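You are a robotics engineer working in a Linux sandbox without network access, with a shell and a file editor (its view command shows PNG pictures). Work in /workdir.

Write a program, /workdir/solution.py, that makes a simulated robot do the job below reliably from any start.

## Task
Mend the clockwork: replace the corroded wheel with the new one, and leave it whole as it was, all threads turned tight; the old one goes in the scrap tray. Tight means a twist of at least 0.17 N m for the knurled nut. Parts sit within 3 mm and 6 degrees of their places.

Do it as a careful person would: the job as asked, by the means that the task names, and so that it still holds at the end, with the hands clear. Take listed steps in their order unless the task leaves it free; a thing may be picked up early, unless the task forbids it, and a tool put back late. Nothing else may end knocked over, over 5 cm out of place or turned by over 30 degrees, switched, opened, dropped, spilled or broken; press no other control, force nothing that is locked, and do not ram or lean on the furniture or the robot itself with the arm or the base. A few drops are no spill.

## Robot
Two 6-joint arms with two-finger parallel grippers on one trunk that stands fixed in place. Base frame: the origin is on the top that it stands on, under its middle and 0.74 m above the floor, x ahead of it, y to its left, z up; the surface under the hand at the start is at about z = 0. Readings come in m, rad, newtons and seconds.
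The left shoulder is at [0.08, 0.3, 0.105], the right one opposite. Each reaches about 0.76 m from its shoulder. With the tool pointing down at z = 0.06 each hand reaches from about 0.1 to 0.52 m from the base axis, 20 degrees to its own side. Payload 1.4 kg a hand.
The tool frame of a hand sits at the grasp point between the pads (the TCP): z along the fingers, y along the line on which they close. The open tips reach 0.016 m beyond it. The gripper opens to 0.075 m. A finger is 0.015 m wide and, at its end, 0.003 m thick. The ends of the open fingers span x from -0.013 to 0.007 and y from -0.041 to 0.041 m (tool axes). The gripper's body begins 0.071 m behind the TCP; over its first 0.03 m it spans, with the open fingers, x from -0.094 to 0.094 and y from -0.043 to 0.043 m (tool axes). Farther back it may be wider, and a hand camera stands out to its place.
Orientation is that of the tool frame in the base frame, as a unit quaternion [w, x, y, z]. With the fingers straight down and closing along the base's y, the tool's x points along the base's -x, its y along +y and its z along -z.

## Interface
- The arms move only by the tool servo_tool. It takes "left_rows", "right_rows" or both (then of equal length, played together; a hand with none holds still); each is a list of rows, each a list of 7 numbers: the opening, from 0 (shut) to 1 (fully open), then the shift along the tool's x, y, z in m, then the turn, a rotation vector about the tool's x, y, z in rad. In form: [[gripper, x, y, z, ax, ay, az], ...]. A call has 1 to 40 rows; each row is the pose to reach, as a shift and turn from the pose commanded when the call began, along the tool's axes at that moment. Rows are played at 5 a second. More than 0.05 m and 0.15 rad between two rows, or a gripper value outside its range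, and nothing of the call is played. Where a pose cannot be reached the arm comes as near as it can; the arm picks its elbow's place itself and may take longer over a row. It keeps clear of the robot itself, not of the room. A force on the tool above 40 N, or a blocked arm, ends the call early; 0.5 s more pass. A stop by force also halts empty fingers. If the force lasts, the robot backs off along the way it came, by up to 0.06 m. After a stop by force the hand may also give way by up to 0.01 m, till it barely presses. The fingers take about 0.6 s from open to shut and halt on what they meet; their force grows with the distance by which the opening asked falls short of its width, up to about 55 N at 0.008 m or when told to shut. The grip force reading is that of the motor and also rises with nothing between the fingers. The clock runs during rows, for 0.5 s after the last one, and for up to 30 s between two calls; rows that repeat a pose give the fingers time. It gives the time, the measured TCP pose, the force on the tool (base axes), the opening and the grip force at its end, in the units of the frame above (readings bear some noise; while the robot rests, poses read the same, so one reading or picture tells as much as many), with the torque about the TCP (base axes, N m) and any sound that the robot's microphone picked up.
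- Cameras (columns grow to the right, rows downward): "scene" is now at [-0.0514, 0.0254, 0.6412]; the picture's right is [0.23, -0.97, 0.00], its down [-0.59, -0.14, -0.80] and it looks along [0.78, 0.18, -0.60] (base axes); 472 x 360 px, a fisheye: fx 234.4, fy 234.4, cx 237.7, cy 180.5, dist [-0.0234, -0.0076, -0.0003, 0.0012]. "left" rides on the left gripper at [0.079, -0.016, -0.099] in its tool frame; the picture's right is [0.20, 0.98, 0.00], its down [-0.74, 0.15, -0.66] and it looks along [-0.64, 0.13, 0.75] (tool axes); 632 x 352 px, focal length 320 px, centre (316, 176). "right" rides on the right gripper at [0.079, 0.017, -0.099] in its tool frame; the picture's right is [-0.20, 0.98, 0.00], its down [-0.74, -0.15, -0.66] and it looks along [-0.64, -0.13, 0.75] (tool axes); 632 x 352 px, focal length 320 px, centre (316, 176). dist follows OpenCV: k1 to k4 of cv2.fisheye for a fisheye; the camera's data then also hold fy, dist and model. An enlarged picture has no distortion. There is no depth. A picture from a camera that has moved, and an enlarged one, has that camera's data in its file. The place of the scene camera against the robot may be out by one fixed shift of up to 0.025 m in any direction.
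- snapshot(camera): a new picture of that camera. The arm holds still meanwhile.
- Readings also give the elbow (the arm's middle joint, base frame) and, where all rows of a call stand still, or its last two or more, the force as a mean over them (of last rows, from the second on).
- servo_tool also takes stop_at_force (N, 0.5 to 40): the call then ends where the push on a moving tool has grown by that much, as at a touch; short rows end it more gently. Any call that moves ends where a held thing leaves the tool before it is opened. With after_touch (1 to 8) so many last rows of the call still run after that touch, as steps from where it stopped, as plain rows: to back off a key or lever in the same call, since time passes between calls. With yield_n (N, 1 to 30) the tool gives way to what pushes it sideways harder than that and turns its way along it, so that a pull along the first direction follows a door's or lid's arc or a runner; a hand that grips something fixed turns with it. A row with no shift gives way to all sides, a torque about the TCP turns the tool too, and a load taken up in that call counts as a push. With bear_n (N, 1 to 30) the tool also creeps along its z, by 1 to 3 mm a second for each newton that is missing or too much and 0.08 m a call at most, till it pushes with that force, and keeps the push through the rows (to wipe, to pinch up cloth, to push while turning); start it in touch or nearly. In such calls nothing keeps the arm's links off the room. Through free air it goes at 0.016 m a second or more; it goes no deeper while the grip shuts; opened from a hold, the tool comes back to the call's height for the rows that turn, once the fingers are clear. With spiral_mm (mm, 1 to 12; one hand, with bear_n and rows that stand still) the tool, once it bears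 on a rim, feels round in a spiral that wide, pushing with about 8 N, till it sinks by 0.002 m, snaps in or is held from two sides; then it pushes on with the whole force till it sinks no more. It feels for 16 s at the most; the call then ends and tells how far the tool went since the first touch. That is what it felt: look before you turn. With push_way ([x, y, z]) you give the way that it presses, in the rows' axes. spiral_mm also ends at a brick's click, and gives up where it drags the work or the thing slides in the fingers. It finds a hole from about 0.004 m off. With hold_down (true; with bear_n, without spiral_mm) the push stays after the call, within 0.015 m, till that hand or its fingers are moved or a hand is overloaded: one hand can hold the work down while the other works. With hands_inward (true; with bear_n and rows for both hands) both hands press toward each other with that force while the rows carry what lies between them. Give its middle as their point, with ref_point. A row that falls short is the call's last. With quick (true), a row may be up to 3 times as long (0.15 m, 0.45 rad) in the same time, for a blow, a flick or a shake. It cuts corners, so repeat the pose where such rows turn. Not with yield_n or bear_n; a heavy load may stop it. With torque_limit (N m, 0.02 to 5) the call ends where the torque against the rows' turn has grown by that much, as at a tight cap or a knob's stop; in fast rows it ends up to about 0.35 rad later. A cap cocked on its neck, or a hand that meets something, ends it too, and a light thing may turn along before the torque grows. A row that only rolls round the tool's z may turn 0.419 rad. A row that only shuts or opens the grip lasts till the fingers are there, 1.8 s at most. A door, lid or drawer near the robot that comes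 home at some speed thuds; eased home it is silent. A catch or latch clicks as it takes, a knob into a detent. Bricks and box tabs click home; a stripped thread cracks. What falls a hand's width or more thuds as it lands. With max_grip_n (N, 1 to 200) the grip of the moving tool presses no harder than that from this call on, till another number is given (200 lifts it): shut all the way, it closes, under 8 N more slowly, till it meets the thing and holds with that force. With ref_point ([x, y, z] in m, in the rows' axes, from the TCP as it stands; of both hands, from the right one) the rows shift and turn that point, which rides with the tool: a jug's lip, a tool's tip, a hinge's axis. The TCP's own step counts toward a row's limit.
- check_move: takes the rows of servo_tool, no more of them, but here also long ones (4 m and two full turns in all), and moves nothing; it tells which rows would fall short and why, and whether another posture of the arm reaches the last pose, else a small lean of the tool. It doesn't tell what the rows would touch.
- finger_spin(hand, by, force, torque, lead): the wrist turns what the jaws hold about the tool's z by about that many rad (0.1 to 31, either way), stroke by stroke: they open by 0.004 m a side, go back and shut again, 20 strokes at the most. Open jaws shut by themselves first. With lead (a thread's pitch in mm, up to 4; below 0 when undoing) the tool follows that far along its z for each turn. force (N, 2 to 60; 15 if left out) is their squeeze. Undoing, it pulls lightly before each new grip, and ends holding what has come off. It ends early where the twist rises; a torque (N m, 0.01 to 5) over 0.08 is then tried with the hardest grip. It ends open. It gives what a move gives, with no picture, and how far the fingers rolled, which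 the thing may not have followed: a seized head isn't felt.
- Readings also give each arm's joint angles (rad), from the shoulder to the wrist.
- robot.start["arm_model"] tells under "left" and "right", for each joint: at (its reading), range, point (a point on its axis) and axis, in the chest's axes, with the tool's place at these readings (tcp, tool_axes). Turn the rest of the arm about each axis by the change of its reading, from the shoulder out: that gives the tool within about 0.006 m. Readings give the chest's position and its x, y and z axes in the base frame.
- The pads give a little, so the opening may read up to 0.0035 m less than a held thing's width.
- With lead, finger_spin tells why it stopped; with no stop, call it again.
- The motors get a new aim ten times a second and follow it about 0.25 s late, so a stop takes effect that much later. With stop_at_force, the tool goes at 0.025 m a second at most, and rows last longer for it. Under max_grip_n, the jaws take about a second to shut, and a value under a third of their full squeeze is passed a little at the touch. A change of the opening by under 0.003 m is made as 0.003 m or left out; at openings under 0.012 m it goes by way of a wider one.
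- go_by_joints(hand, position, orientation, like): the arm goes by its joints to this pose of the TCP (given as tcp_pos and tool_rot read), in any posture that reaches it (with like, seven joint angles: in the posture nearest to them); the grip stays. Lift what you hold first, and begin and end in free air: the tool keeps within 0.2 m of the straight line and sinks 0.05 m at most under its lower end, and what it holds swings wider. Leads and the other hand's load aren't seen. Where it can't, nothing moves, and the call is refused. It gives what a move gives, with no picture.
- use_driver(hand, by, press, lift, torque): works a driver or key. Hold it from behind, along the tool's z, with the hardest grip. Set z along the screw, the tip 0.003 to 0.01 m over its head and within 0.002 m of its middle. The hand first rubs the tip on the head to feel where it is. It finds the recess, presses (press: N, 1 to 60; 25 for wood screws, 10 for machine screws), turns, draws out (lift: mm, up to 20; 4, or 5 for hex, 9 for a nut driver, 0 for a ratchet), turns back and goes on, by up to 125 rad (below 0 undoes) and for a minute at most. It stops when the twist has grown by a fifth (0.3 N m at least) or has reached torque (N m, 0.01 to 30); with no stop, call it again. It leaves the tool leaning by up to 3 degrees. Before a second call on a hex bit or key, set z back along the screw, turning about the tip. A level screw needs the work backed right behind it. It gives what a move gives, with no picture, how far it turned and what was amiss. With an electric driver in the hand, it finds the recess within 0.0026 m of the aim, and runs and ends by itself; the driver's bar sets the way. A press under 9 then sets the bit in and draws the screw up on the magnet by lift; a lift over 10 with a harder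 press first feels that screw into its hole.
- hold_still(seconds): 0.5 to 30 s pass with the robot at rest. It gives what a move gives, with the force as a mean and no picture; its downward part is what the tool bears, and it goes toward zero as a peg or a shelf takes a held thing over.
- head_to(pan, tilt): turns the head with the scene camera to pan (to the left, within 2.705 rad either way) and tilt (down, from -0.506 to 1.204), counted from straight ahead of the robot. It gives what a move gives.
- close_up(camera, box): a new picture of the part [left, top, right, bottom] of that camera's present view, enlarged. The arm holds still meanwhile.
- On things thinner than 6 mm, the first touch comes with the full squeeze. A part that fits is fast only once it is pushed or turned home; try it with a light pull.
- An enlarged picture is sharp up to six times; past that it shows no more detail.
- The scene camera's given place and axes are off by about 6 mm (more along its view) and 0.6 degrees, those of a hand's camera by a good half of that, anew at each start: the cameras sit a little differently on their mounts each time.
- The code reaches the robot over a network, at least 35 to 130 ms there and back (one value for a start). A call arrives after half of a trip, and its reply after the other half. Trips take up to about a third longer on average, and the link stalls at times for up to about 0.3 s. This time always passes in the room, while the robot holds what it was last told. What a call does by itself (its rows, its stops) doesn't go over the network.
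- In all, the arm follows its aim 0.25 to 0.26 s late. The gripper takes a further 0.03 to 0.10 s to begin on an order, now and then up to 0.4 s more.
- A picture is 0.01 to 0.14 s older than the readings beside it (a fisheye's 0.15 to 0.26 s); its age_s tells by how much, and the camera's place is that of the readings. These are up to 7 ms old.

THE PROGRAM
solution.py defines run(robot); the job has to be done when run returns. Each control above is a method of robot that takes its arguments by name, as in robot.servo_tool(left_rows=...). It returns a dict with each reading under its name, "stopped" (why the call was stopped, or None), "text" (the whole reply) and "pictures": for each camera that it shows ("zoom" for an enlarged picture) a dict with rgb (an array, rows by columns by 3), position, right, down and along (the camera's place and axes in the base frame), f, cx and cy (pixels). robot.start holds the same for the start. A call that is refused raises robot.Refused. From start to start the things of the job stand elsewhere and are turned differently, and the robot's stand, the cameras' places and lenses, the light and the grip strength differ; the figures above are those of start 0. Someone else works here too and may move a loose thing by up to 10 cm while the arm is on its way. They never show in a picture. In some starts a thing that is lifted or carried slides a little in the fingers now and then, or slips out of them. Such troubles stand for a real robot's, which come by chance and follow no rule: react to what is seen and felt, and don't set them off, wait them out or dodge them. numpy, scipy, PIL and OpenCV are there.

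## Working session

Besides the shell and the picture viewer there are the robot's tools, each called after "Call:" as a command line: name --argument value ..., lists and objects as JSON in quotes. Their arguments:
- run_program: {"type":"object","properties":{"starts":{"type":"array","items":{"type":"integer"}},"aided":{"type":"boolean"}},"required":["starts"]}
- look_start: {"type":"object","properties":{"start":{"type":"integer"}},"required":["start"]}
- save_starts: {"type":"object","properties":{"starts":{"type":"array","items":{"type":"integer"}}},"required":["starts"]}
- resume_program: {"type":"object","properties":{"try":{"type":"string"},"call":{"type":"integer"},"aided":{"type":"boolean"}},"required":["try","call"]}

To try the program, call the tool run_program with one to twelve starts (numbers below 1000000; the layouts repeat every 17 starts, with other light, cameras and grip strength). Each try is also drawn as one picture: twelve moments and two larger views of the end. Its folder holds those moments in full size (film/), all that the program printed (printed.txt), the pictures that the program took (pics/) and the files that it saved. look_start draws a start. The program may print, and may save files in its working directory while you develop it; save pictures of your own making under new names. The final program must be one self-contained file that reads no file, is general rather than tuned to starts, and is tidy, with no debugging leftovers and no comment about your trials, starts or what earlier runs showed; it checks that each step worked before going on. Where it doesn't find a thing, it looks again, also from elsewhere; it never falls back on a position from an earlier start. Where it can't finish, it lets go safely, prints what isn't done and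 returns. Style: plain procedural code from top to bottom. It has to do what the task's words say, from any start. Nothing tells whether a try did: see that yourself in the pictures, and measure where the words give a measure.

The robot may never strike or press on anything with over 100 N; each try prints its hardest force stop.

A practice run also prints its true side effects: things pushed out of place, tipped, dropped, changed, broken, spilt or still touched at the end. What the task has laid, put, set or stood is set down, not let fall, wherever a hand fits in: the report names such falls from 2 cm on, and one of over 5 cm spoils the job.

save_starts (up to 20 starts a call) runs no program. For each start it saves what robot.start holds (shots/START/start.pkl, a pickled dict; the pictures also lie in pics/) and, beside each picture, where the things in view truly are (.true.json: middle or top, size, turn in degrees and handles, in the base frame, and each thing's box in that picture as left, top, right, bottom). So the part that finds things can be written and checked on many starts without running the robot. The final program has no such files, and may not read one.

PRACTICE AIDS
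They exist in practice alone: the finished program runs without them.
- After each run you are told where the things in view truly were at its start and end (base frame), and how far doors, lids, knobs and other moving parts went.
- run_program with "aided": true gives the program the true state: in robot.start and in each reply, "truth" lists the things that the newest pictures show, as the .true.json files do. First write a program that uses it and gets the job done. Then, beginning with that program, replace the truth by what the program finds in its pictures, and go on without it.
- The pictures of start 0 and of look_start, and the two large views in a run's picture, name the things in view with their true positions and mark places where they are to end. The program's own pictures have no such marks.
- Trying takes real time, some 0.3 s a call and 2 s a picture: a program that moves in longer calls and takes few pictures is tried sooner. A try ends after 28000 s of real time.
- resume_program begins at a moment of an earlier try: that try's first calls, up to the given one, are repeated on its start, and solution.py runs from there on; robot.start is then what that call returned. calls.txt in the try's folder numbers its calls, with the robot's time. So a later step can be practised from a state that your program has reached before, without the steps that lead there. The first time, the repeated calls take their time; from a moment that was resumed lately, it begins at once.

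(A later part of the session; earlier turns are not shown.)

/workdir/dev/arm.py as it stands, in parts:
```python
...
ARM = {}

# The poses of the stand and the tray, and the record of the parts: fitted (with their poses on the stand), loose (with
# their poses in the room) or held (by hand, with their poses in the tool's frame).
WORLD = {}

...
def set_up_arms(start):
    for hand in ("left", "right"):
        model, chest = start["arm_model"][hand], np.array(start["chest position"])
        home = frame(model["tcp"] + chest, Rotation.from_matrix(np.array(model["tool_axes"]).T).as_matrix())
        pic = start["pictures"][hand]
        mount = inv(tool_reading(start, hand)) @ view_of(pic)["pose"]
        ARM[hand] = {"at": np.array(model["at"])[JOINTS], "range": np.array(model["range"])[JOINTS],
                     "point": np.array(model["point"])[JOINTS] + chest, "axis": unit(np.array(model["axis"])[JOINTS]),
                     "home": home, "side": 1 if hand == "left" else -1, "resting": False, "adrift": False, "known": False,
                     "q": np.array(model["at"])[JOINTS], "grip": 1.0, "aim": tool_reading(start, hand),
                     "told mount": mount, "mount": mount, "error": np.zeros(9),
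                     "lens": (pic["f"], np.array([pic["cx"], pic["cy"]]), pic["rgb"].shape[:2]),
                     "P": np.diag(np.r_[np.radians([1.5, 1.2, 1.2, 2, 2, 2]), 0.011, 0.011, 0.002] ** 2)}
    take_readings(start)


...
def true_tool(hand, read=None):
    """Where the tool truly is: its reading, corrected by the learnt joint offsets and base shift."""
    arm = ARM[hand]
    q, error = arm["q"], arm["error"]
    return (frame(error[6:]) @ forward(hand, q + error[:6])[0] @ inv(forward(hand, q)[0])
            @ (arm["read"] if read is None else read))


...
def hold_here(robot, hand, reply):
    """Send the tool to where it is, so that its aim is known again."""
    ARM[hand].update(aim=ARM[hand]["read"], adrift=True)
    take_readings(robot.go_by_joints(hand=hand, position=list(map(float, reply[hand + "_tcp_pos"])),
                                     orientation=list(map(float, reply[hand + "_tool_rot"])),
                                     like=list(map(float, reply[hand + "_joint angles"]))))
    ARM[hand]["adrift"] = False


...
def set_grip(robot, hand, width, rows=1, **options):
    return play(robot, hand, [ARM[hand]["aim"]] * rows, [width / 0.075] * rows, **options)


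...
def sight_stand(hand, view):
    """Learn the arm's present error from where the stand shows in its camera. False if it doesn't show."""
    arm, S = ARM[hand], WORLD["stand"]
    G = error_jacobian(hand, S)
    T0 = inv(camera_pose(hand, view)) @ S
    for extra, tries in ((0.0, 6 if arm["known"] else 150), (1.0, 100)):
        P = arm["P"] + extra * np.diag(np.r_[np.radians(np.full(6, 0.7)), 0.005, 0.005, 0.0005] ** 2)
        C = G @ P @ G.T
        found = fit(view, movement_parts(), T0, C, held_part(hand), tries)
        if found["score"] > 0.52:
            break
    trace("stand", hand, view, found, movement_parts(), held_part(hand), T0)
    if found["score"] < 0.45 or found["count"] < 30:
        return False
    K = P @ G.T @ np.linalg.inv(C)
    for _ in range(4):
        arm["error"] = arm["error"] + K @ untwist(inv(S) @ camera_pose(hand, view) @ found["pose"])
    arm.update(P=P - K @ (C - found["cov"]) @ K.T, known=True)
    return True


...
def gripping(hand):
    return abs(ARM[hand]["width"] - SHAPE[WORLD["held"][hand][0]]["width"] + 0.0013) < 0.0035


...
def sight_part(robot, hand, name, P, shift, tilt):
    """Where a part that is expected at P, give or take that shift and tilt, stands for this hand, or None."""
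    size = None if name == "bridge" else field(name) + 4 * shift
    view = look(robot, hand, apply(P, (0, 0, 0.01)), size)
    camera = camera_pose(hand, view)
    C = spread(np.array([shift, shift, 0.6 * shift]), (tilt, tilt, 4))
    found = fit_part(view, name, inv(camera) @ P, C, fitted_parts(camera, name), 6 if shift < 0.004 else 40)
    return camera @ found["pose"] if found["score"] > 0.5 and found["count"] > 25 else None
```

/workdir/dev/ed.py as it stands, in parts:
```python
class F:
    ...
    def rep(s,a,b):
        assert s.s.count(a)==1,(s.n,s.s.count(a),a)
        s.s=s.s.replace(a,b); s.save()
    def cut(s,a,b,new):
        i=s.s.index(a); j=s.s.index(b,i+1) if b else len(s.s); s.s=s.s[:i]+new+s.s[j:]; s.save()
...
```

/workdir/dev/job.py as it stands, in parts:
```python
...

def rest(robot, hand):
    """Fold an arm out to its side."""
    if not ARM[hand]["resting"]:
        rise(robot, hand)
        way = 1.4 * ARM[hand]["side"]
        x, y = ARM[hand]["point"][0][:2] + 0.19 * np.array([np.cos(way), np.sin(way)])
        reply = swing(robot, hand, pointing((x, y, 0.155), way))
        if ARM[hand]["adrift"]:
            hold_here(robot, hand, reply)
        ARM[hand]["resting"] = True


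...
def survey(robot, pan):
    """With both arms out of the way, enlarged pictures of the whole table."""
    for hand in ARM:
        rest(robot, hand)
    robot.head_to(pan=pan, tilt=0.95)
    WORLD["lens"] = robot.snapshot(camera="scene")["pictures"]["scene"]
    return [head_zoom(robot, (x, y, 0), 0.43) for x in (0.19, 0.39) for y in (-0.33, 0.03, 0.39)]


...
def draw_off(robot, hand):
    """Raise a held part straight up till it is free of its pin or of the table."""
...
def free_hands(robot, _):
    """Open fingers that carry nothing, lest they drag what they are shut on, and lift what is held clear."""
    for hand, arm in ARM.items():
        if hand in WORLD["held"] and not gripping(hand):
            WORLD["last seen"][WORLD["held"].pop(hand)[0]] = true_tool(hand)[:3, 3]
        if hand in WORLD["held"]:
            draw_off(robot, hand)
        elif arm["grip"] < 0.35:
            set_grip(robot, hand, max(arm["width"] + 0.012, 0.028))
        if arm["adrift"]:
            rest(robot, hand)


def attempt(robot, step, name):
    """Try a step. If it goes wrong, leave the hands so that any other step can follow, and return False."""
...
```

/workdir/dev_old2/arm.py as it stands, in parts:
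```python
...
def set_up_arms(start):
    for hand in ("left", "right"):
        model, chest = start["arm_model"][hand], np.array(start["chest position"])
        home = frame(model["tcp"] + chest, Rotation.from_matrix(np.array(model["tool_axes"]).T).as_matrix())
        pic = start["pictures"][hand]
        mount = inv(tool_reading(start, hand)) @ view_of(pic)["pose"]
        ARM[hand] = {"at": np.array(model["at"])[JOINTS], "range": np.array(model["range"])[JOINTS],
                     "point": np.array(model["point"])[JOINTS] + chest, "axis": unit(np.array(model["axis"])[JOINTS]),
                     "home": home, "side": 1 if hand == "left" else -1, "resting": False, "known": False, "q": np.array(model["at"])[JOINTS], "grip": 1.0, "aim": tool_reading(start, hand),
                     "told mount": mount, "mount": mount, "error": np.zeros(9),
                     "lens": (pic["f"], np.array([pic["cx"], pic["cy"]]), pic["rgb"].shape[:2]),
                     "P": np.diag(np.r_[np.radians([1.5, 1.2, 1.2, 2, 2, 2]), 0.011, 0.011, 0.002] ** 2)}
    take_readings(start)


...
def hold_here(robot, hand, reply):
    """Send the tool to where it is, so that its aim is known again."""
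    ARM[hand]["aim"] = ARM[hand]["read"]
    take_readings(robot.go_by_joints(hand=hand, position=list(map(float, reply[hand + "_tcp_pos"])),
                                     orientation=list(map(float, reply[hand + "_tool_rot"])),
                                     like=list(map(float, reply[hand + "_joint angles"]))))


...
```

```bash
cd /workdir/dev; for x in "027_start83 423" "028_start103 436" "030_start123 351" "026_start70 464"; do set -- $x; echo $x; awk -v s="[$2 " 'index($0,s)==1 && /=====/{p=1;next} p&&/=====/{exit} p&&/thread|MISHAP/' ../runs/$1/trace.txt | sed 's/thread [a-z]* nut//' | cut -c1-110; done
```

```text
027_start83 423
[444 461s]  above 10.3 off 3.8 [ 1.8 -3.4] [-0. -0.  0.] lag [-1.   3.1 -0.9]
[451 466s]  above 5.3 off 1.6 [-0.7 -1.4] [-0. -0.  0.] lag [ 0.2  1.1 -0.7]
[454 467s]  above 4.4 off 0.6 [-0.6 -0. ] [-0. -0.  0.] lag [0.1 1.  0.6]
[458 470s]  above 0.3 off 0.2 [0.2 0.1] [-0. -0. -0.] lag [ 0.1 -0.3  0.4]
[461 471s]  above -0.1 off 0.3 [0.2 0.1] [-0. -0. -0.] lag [ 0.2 -0.4  4.3]
[464 473s]  above -0.1 off 0.3 [0.3 0.1] [-0. -0. -0.] lag [ 0.1 -0.5  4.3]
[467 474s]  above -0.3 off 0.4 [0.3 0.2] [-0. -0. -0.] lag [-0.2 -0.6  6.1]
[471 477s]  above 6.5 off 0.4 [0.1 0.4] [ 0. -0.  0.] lag [-0.  -0.5  0.8]
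[474 478s]  above 1.9 off 0.4 [ 0.2 -0.3] [-0. -0.  0.] lag [ 0.  -0.2  0.6]
[477 480s]  above 0.0 off 0.2 [ 0.2 -0.2] [ 0. -0.  0.] lag [-0.8 -0.6  2.6]
[480 482s]  above 0.1 off 0.3 [ 0.1 -0.3] [ 0. -0.  0.] lag [-0.6 -0.4  6.6]
[483 483s]  above 0.2 off 0.1 [-0.1 -0.1] [0. 0. 0.] lag [-0.3 -0.   6.8]
[486 484s]  above 0.4 off 0.4 [ 0.2 -0.1] [0.3 0.  0. ] lag [-0.5 -0.1  9.1]
[490 487s]  above 2.1 off 1.1 [0.1 1.1] [-0. -0.  0.] lag [-1.2  0.7 -0.4]
[495 490s]  above 1.6 off 0.2 [0.2 0.1] [-0. -0.  0.] lag [-1.3 -1.1 -0.9]
[498 491s]  above 0.1 off 0.5 [-0.1 -0.5] [-0. -0.  0.] lag [-1.2 -0.8  1.4]
[501 493s]  above -0.1 off 0.7 [-0.1 -0.7] [ 0. -0.  0.] lag [-1.3 -0.4  5.4]
[504 494s]  above -0.1 off 0.7 [-0.1 -0.7] [ 0. -0.  0.] lag [-1.1  0.1  5.5]
[507 495s]  above -0.0 off 0.8 [-0.2 -0.7] [ 0. -0.  0.] lag [-0.8  0.6  7.5]
[513 500s]  above 3.2 off 0.6 [-0.2  0.6] [-0. -0.  0.] lag [-1.3 -2.5 -0.8]
[516 501s]  above 1.3 off 2.0 [-0.2 -2. ] [-0. -0.  0.] lag [-1.3 -0.6  1. ]
[522 505s]  above 1.1 off 0.3 [-0.3  0.1] [-0. -0.  0.] lag [-1.6  1.4  0.9]
[525 506s]  above -0.0 off 1.5 [-0.4  1.5] [-0. -0.  0.] lag [-1.6 -0.2  4. ]
[532 511s]  above -0.1 off 1.2 [-0.4  1. ] [0.2 0.  0. ] lag [ 1.  -4.7  4.2]
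[538 515s]  above 0.1 off 1.0 [-0.6  0.8] [0. 0. 0.] lag [ 2.1 -6.7  6.5]
[545 520s]  above 6.1 off 1.6 [1.2 0.7] [-0.2 -0.   0. ] lag [-1.3  0.6  0.9]
[549 522s]  above 2.3 off 0.3 [-0.2 -0.2] [-0.1 -0.   0. ] lag [-1.1 -0.7  0.4]
[552 524s]  above -0.3 off 1.1 [ 0. -1.] [-0.1 -0.1 -0. ] lag [-1.2  0.2  1.6]
[559 528s]  above 0.2 off 0.9 [ 0.2 -0.8] [-0.1 -0.  -0. ] lag [-2.1  2.9  1.9]
[562 530s]  above 0.1 off 0.7 [ 0.2 -0.7] [-0.1 -0.  -0. ] lag [-2.1  3.4  5.7]
[567 534s] MISHAP first nut it does not go on
028_start103 436
[487 729s]  above 9.6 off 1.2 [0.8 0.9] [-0. -0. -0.] lag [-0.4 -1.4 -1.4]
[494 734s]  above 5.2 off 0.2 [0.1 0.2] [ 0. -0. -0.] lag [-2.5 -0.3 -0.8]
[501 739s]  above 1.4 off 0.5 [0.4 0.1] [ 0. -0. -0.] lag [-1.9 -0.4 -0.3]
[504 740s]  above 0.3 off 1.0 [-1. -0.] [ 0.  0. -0.] lag [-1.  -0.6  2.8]
[511 745s]  above 0.5 off 1.3 [-1.   0.4] [ 0.1  0.3 -0. ] lag [ 3.8 -2.1  3.5]
[518 750s]  above 0.1 off 2.1 [ 2.1 -0.3] [ 0. -0. -0.] lag [-0.1 -1.4  3.6]
[525 754s]  above 0.4 off 2.3 [ 1.9 -0.6] [-0.  -0.5 -0. ] lag [-5.3  1.6  6.6]
[531 759s]  above 3.3 off 0.7 [-0.7 -0.2] [-0. -0. -0.] lag [-0.2 -0.  -2.1]
[534 761s]  above 0.1 off 0.8 [-0.3  0.8] [-0. -0. -0.] lag [-0.  -0.8 -1.1]
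[537 762s]  above -0.2 off 0.7 [-0.6  0.3] [-0.  0. -0.] lag [ 0.4 -0.6  2.4]
[540 764s]  above -0.1 off 0.7 [-0.5  0.3] [ 0.   0.2 -0. ] lag [ 0.7 -0.8  6.2]
[543 765s]  above -0.2 off 0.6 [-0.4  0.3] [ 0.1  0.2 -0. ] lag [ 1.6 -0.8  6.4]
[546 767s]  above 0.1 off 1.2 [-0.3  0.7] [ 0.2  0.8 -0. ] lag [ 2.2 -1.5  8.5]
[551 770s]  above 2.3 off 1.4 [-0.4  1.3] [-0. -0. -0.] lag [-0.5 -1.9 -0.7]
[554 772s]  above 2.1 off 0.4 [-0.4  0. ] [-0. -0. -0.] lag [-0.1 -1.7 -0.6]
[557 773s]  above 0.3 off 0.6 [-0.1 -0.6] [-0. -0. -0.] lag [-0.1 -1.5  1.4]
[560 775s]  above 0.0 off 0.7 [-0.  -0.7] [-0. -0. -0.] lag [ 0.3 -1.3  5.1]
[564 777s]  above 0.2 off 1.1 [-0.1 -1.1] [-0. -0. -0.] lag [ 1.2 -0.2  5.5]
[567 779s]  above 0.1 off 0.7 [ 0.2 -0.7] [-0. -0. -0.] lag [1.4 0.  7.3]
[573 783s]  above 4.0 off 0.7 [-0.7  0.1] [-0. -0. -0.] lag [ 0.6 -0.1 -0.3]
[578 786s]  above 0.3 off 0.6 [0.2 0.6] [-0. -0. -0.] lag [-0.4 -0.7 -0.1]
[581 788s]  above 0.3 off 0.9 [0.3 0.9] [-0. -0. -0.] lag [-0.3 -0.9  3.7]
[584 789s]  above 0.4 off 0.5 [0.2 0.5] [ 0. -0. -0.] lag [-0.2 -0.9  3.7]
[587 790s]  above 0.3 off 0.8 [0.2 0.8] [-0. -0. -0.] lag [-0.  -1.6  5.5]
[592 794s]  above 6.2 off 0.5 [-0.3  0.4] [ 0. -0. -0.] lag [-1.6 -1.5 -0.6]
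[596 797s]  above 1.3 off 0.7 [-0.1 -0.7] [-0. -0. -0.] lag [ 0.2 -1.8 -0.7]
[599 798s]  above -2.5 off 0.3 [ 0.1 -0.3] [ 0. -0. -0.] lag [-0.3 -1.6 -0.5]
[602 800s]  above -4.6 off 0.3 [-0.   0.3] [ 0. -0. -0.] lag [ 0.1 -1.8  1.3]
030_start123 351
[372 442s]  above 9.1 off 1.6 [-1.1 -1.1] [ 0.  0. -0.] lag [ 1.1  0.5 -1.8]
[377 445s]  above 3.5 off 0.3 [0.3 0.1] [ 0. -0. -0.] lag [-0.6  0.7 -2.2]
[380 447s]  above 2.3 off 0.5 [-0.5  0. ] [ 0.  0. -0.] lag [0.  0.3 0.7]
[383 449s]  above -0.4 off 0.8 [-0.5  0.7] [ 0.  0. -0.] lag [ 0.5 -0.2  1.8]
[386 451s]  above -0.4 off 0.8 [-0.5  0.5] [ 0.1  0.1 -0. ] lag [ 0.9 -0.4  5.7]
[389 452s]  above -0.4 off 0.8 [-0.4  0.3] [ 0.4  0.4 -0. ] lag [ 1.  -0.7  5.7]
[392 454s]  above -0.7 off 0.5 [-0.2  0.2] [ 0.2  0.3 -0. ] lag [ 1.1 -0.7  7.4]
[396 458s]  above 2.0 off 0.4 [-0.4 -0.1] [-0. -0. -0.] lag [-0.3  0.2 -1.6]
[399 460s]  above -0.0 off 0.6 [-0.6 -0. ] [-0. -0. -0.] lag [0.3 0.1 0.4]
[402 462s]  above -0.7 off 1.0 [-0.9  0.1] [ 0. -0. -0.] lag [ 1.2 -0.3  3.6]
[409 466s]  above -0.3 off 0.6 [-0.6 -0. ] [ 0.  0. -0.] lag [ 3.5 -0.3  3.8]
[412 468s]  above -0.4 off 0.5 [-0.5  0. ] [ 0.  0. -0.] lag [ 4.  -0.5  5.7]
[419 474s]  above 3.0 off 0.6 [0.5 0.3] [-0. -0. -0.] lag [ 0.5 -0.8 -2.3]
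[422 476s]  above -0.2 off 0.9 [ 0.7 -0.4] [-0.  -0.2 -0. ] lag [ 0.3  0.1 -1.6]
[426 479s]  above -0.4 off 0.5 [0.3 0.4] [-0. -0. -0.] lag [-0.3 -1.2 -1.6]
[429 480s]  above -0.8 off 0.5 [0.4 0.3] [-0. -0. -0.] lag [-0.1 -1.2  1.8]
[432 482s]  above -1.0 off 0.5 [0.4 0.3] [-0. -0. -0.] lag [-0.5 -1.3  5.6]
[435 484s]  above -0.9 off 0.4 [0.3 0.3] [ 0. -0. -0.] lag [-0.9 -1.3  5.6]
[438 486s]  above -1.0 off 0.4 [0.4 0.2] [ 0.  0. -0.] lag [-1.4 -1.4  7.4]
[441 488s]  above 2.2 off 0.5 [-0.5 -0.1] [ 0. -0. -0.] lag [ 0.2 -0.7 -1.1]
[444 490s]  above -1.4 off 0.9 [ 0.8 -0.4] [-0. -0. -0.] lag [-0.5 -0.5 -0.7]
[447 492s]  above -4.7 off 0.3 [ 0.3 -0.1] [ 0. -0. -0.] lag [ 0.  -0.8 -0.3]
026_start70 464
[485 554s]  above 6.7 off 0.9 [0.6 0.5] [-0.1 -0.2 -0. ] lag [ 0.4 -1.  -4.6]
[492 559s]  above 6.3 off 0.8 [-0.7 -0.4] [-0.  0. -0.] lag [ 0.4  0.8 -2.1]
[499 564s]  above 3.9 off 1.9 [-1.7  0.8] [-0.  0. -0.] lag [ 1.3  0.5 -0.6]
[504 566s]  above 0.6 off 0.1 [-0.1  0. ] [-0.  0. -0.] lag [ 2.   0.2 -2.7]
[507 568s]  above 0.3 off 0.1 [0.1 0. ] [-0.  0. -0.] lag [1.7 0.  0.9]
[510 569s]  above 0.3 off 0.2 [ 0.1 -0. ] [-0.  0. -0.] lag [ 1.6 -0.   0.7]
[513 570s]  above -1.9 off 0.9 [ 0.9 -0. ] [-0. -0. -0.] lag [0.6 0.2 0.3]
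[517 573s]  above 9.2 off 0.2 [-0.2  0.1] [-0.  0. -0.] lag [ 0.4  1.  -0.5]
[524 578s]  above 1.4 off 0.3 [0.3 0. ] [-0. -0. -0.] lag [ 1.4  0.3 -2.8]
[527 579s]  above 0.7 off 0.3 [-0.2 -0.3] [-0.  0. -0.] lag [1.6 0.4 0.3]
[530 581s]  above 1.1 off 0.1 [0.1 0. ] [-0.  0. -0.] lag [1.6 0.3 0.5]
[533 582s]  above 1.4 off 0.5 [0.3 0.4] [ 0.  0. -0.] lag [ 1.1 -0.   4.7]
[536 583s]  above 1.2 off 0.5 [0.4 0.4] [ 0.  0. -0.] lag [ 1.2 -0.2  6.5]
[542 588s]  above 5.6 off 0.4 [-0.   0.4] [-0.  0. -0.] lag [ 1.  -0.3 -1.1]
[549 592s]  above 1.7 off 0.6 [-0.3  0.4] [-0. -0. -0.] lag [ 0.9 -0.1 -0.9]
[552 593s]  above 1.2 off 0.7 [-0.3  0.6] [-0.  0. -0.] lag [ 1.2 -0.5  2.3]
[555 595s]  above 1.1 off 1.0 [-0.5  0.8] [ 0.1  0.2 -0. ] lag [ 1.3 -1.2  6.2]
[562 599s]  above 1.0 off 0.7 [-0.5  0.4] [ 0.   0.1 -0. ] lag [ 4.6 -3.6  6.3]
[565 601s]  above 1.0 off 0.8 [-0.4  0.3] [ 0.2  0.5 -0. ] lag [ 5.  -3.7  8.4]
[570 604s]  above 4.8 off 2.2 [-1.3 -1.8] [-0. -0. -0.] lag [ 1.3  2.  -0. ]
[575 607s]  above -0.6 off 0.2 [ 0.  -0.2] [-0. -0. -0.] lag [ 1.5  1.8 -3.2]
[578 608s]  above -3.8 off 0.5 [ 0.3 -0.4] [ 0. -0. -0.] lag [ 1.   2.  -2.4]
```

```bash
cd /workdir/dev; grep -l spiral *.py
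```

```text
(no output)
```

```bash
cd /workdir/dev; cat ed.py; cat > /tmp/e.py <<'EOF'
import sys; sys.path.insert(0,'/workdir/dev')
from ed import F
a=F('arm.py')
a.rep('''"resting": False, "adrift": False, "known": False,''','''"resting": False, "known": False,''')
a.rep('''    ARM[hand].update(aim=ARM[hand]["read"], adrift=True)
''','''    ARM[hand]["aim"] = ARM[hand]["read"]
''')
a.rep('''    ARM[hand]["adrift"] = False
''','')
a.rep('''    if found["score"] < 0.45 or found["count"] < 30:
''','''    if found["score"] < min(0.35 + 10 * np.linalg.norm((found["pose"] - T0)[:3, 3]), 0.45) or found["count"] < 30:
''')
a.rep('''if found["score"] > 0.5 and found["count"] > 25 else None''','''if found["score"] > 0.46 and found["count"] > 25 else None''')
a.rep('''# The poses of the stand and the tray, and the record of the parts: fitted (with their poses on the stand), loose (with
# their poses in the room) or held (by hand, with their poses in the tool's frame).
''','''# The poses of the stand and the tray, and the record of the parts: fitted (with their poses on the stand), missing (from
# such poses), loose (with their poses in the room) or held (by hand, with their poses in the tool's frame); also where
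# each was last seen, and the tool poses at which the fingers have missed it.
''')
j=F('job.py')
j.rep('''def rest(robot, hand):
    """Fold an arm out to its side."""''','''def rest(robot, hand, anew=False):
    """Fold an arm out to its side, and there take its aim anew if asked to."""''')
j.rep('''        if ARM[hand]["adrift"]:
            hold_here''','''        if anew:
            hold_here''')
j.rep('''    """Open fingers that carry nothing, lest they drag what they are shut on, and lift what is held clear."""''',
'''    """Open fingers that carry nothing, lest they drag what they are shut on, lift what is held, and draw back."""''')
j.rep('''        if arm["adrift"]:
            rest(robot, hand)
''','''    for hand in ARM:
        rest(robot, hand, True)
''')
EOF
python3 /tmp/e.py; grep -n adrift *.py | grep -v "^e[0-9]"; grep -n "def rest" -A12 job.py; grep -n "def free_hands" -A14 job.py; ./rs /workdir/runs/031_start135/ck_455_park_escape.pkl
```

```text
class F:
    def __init__(s,n): s.n='/workdir/dev/'+n; s.s=open(s.n).read()
    def rep(s,a,b):
        assert s.s.count(a)==1,(s.n,s.s.count(a),a)
        s.s=s.s.replace(a,b); s.save()
    def cut(s,a,b,new):
        i=s.s.index(a); j=s.s.index(b,i+1) if b else len(s.s); s.s=s.s[:i]+new+s.s[j:]; s.save()
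    def save(s): open(s.n,'w').write(s.s)
15:def rest(robot, hand, anew=False):
16-    """Fold an arm out to its side, and there take its aim anew if asked to."""
17-    if not ARM[hand]["resting"]:
18-        rise(robot, hand)
19-        way = 1.4 * ARM[hand]["side"]
20-        x, y = ARM[hand]["point"][0][:2] + 0.19 * np.array([np.cos(way), np.sin(way)])
21-        reply = swing(robot, hand, pointing((x, y, 0.155), way))
22-        if anew:
23-            hold_here(robot, hand, reply)
24-        ARM[hand]["resting"] = True
25-
26-
27-def make_way(robot, hand):
738:def free_hands(robot, _):
739-    """Open fingers that carry nothing, lest they drag what they are shut on, lift what is held, and draw back."""
740-    for hand, arm in ARM.items():
741-        if hand in WORLD["held"] and not gripping(hand):
742-            WORLD["last seen"][WORLD["held"].pop(hand)[0]] = true_tool(hand)[:3, 3]
743-        if hand in WORLD["held"]:
744-            draw_off(robot, hand)
745-        elif arm["grip"] < 0.35:
746-            set_grip(robot, hand, max(arm["width"] + 0.012, 0.028))
747-    for hand in ARM:
748-        rest(robot, hand, True)
749-
750-
751-def attempt(robot, step, name):
752-    """Try a step. If it goes wrong, leave the hands so that any other step can follow, and return False."""
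```

```bash
cd /workdir/dev; cat > /tmp/e.py <<'EOF'
import sys; sys.path.insert(0,'/workdir/dev')
from ed import F
j=F('job.py')
j.cut('def free_hands(','def attempt(','''def free_hands(robot, _):
    """Lift what is held clear. Open fingers that carry nothing, lest they drag what they are shut on, and draw back."""
    for hand, arm in ARM.items():
        if hand in WORLD["held"] and not gripping(hand):
            WORLD["last seen"][WORLD["held"].pop(hand)[0]] = true_tool(hand)[:3, 3]
        if hand in WORLD["held"]:
            draw_off(robot, hand)
            continue
        if arm["grip"] < 0.35:
            set_grip(robot, hand, max(arm["width"] + 0.012, 0.028))
        rest(robot, hand, True)


''')
EOF
python3 /tmp/e.py; ./rs /workdir/runs/031_start135/ck_455_park_escape.pkl
```

```text
(no output)
```

Call:
resume_program --try "031_start135" --call 455

```text
start 135: the program ran to its end; ended at 1765 s after 564 calls; force stops 0; side effects: none; picture: runs/034_start135/film.png
truly, at the start (base frame, m): movement stand middle [0.21, 0.01, 0.048], turned -84.0 degrees; spring barrel middle [0.218, 0.051, 0.043], turned -84.0 degrees; escape wheel middle [0.207, -0.044, 0.066], turned -84.0 degrees; new wheel middle [0.222, -0.31, 0.025], turned -105.0 degrees; dial bridge middle [0.21, 0.01, 0.09], turned -84.0 degrees; knurled nut middle [0.201, 0.098, 0.091], turned -84.0 degrees; knurled nut middle [0.219, -0.077, 0.091], turned -84.0 degrees; corroded wheel middle [0.197, 0.018, 0.052], turned -84.0 degrees; movement scrap top [0.445, 0.28, 0.004], turned -90.0 degrees; scrap tray middle [0.445, 0.28, 0.011], turned -90.0 degrees; dinner candle middle [0.45, 0.45, 0.038], turned -90.0 degrees; peg board middle [0.254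, -0.302, 0.012], turned -60.0 degrees; short candle cup middle [0.34, 0.465, 0.018], turned -90.0 degrees; dinner candle middle [0.45, 0.51, 0.038], turned -90.0 degrees; lens board middle [0.35, -0.51, 0.037], turned 0.0 degrees; candle holder block middle [0.45, 0.51, 0.011], turned -90.0 degrees
truly, at the end (base frame, m): movement stand middle [0.211, 0.01, 0.048], turned -84.0 degrees; spring barrel middle [0.218, 0.052, 0.043], turned -84.0 degrees; third wheel middle [0.219, -0.012, 0.059], turned -30.0 degrees; escape wheel middle [0.207, -0.044, 0.066], turned -174.0 degrees; new wheel middle [0.198, 0.018, 0.052], turned 6.0 degrees; dial bridge middle [0.21, 0.011, 0.09], turned -84.0 degrees; knurled nut middle [0.201, 0.098, 0.091], turned 134.0 degrees; knurled nut middle [0.22, -0.077, 0.091], turned 123.0 degrees; corroded wheel middle [0.447, 0.283, 0.017], turned -19.0 degrees; movement scrap top [0.445, 0.28, 0.004], turned -90.0 degrees; eye hood middle [0.249, -0.51, 0.031], turned 0.0 degrees; drip pan middle [0.24, 0.543, 0.005], turned -90.0 degrees; drip pan middle [0.24, 0.461, 0.005], turned -90.0 degrees; dividing fin middle [0.24, -0.65, 0.03], turned -90.0 degrees; peg board middle [0.254, -0.302, 0.012], turned -60.0 degrees; lens board middle [0.35, -0.51, 0.037], turned 0.0 degrees
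escape wheel: something is in the way
escape wheel: something is in the way
Done.
```

```bash
cd /workdir/dev; grep -n "go_by" ../runs/034_start135/trace.txt | head -3; ./rs /workdir/runs/031_start143/ck_693_park_first.pkl
```

```text
(no output)
```

Call:
resume_program --try "031_start143" --call 693

```text
start 143: the program ran to its end; ended at 1476 s after 280 calls; force stops 0; side effects: none; picture: runs/035_start143/film.png
truly, at the start (base frame, m): movement stand middle [0.23, 0.073, 0.048], turned -108.0 degrees; spring barrel middle [0.253, 0.108, 0.043], turned -108.0 degrees; third wheel middle [0.229, 0.049, 0.059], turned -108.0 degrees; escape wheel middle [0.205, 0.025, 0.066], turned -108.0 degrees; new wheel middle [0.283, -0.309, 0.025], turned -169.0 degrees; dial bridge middle [0.23, 0.073, 0.09], turned -108.0 degrees; knurled nut middle [0.256, 0.157, 0.091], turned -108.0 degrees; knurled nut middle [0.203, -0.011, 0.091], turned -108.0 degrees; corroded wheel middle [0.221, 0.085, 0.052], turned -108.0 degrees; movement scrap top [0.445, 0.28, 0.004], turned -90.0 degrees; scrap tray middle [0.445, 0.28, 0.011], turned -90.0 degrees; peg board middle [0.277, -0.276, 0.012], turned -120.0 degrees; dinner candle middle [0.45, 0.45, 0.038], turned -90.0 degrees; short candle cup middle [0.34, 0.465, 0.018], turned -90.0 degrees; dinner candle middle [0.45, 0.51, 0.038], turned -90.0 degrees; lens board middle [0.35, -0.51, 0.037], turned 0.0 degrees
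truly, at the end (base frame, m): movement stand middle [0.23, 0.073, 0.048], turned -108.0 degrees; spring barrel middle [0.253, 0.107, 0.043], turned -107.0 degrees; third wheel middle [0.228, 0.049, 0.059], turned -56.0 degrees; escape wheel middle [0.205, 0.025, 0.066], turned -147.0 degrees; new wheel middle [0.221, 0.085, 0.052], turned -30.0 degrees; dial bridge middle [0.229, 0.072, 0.09], turned -108.0 degrees; knurled nut middle [0.256, 0.157, 0.091], turned 51.0 degrees; knurled nut middle [0.203, -0.011, 0.091], turned 148.0 degrees; corroded wheel middle [0.446, 0.287, 0.017], turned 52.0 degrees; movement scrap top [0.445, 0.28, 0.004], turned -90.0 degrees; eye hood middle [0.249, -0.51, 0.031], turned 0.0 degrees; drip pan middle [0.24, 0.461, 0.005], turned -90.0 degrees; dividing fin middle [0.24, -0.65, 0.03], turned -90.0 degrees; lens board middle [0.35, -0.51, 0.037], turned 0.0 degrees; short candle cup middle [0.34, 0.465, 0.018], turned -90.0 degrees; short candle cup middle [0.34, 0.54, 0.018], turned -90.0 degrees
first nut: the fingers do not get round it
first nut: the fingers do not get round it
Done.
```

```bash
cd /workdir/dev; cp -r /workdir/dev /workdir/dev_old6; ./mkf; awk 'length>130{print FILENAME": "FNR": "length}' ../solution.py; grep -n "say(\|trace(\|state(\|checkpoint(\|print(\|pickle\|open(" ../solution.py; tail -32 ../solution.py
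```

```text
unused functions set()
unknown names set()
unused constants set() lines 1985 longest 131
../solution.py: 1100: 131
1071:def footprint(name):
1082:    circles = [(apply(P @ MIDDLE, (x, 0, 0)), r) for x, r in footprint(name)]
1110:        for x, r in footprint(name):
1146:        gap = np.min([room_in(bare, spots + x * np.c_[np.cos(yaw), np.sin(yaw)]) - r for x, r in footprint(name)], 0)
1946:        print(f"{name}: {mishap}")
1985:    print("Not done: " + ", ".join(not_done()) if not_done() else "Done.")
    for hand in list(WORLD["held"]):
        set_down(robot, hand, free_place(hand))
    for hand in ARM:
        rest(robot, hand)


def begin(robot):
    WORLD.clear()
    WORLD.update({"stand": None, "head": np.eye(4), "attempt": 0, "doubt": False, "done": set(),
                  "fitted": {name: frame(SEAT[name]) for name in SEAT if name != "new wheel"},
                  "loose": {}, "held": {}, "missing": {}, "last seen": {}, "missed": {}})
    set_up_arms(robot.start)
    for hand in ARM:
        calibrate_camera(hand, robot.start["pictures"][hand])


def run(robot):
    begin(robot)
    tried = Counter()
    while True:
        step, name = next_step()
        WORLD["attempt"] = tried[step, name]
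        tried[step, name] += 1
        if WORLD["attempt"] == ATTEMPTS:
            break
        if attempt(robot, step, name) and next_step() == (step, name) == (inspect, "whole job"):
            break
    for count in range(4):
        WORLD["attempt"] = count
        if attempt(robot, withdraw, "hands"):
            break
    print("Not done: " + ", ".join(not_done()) if not_done() else "Done.")
```

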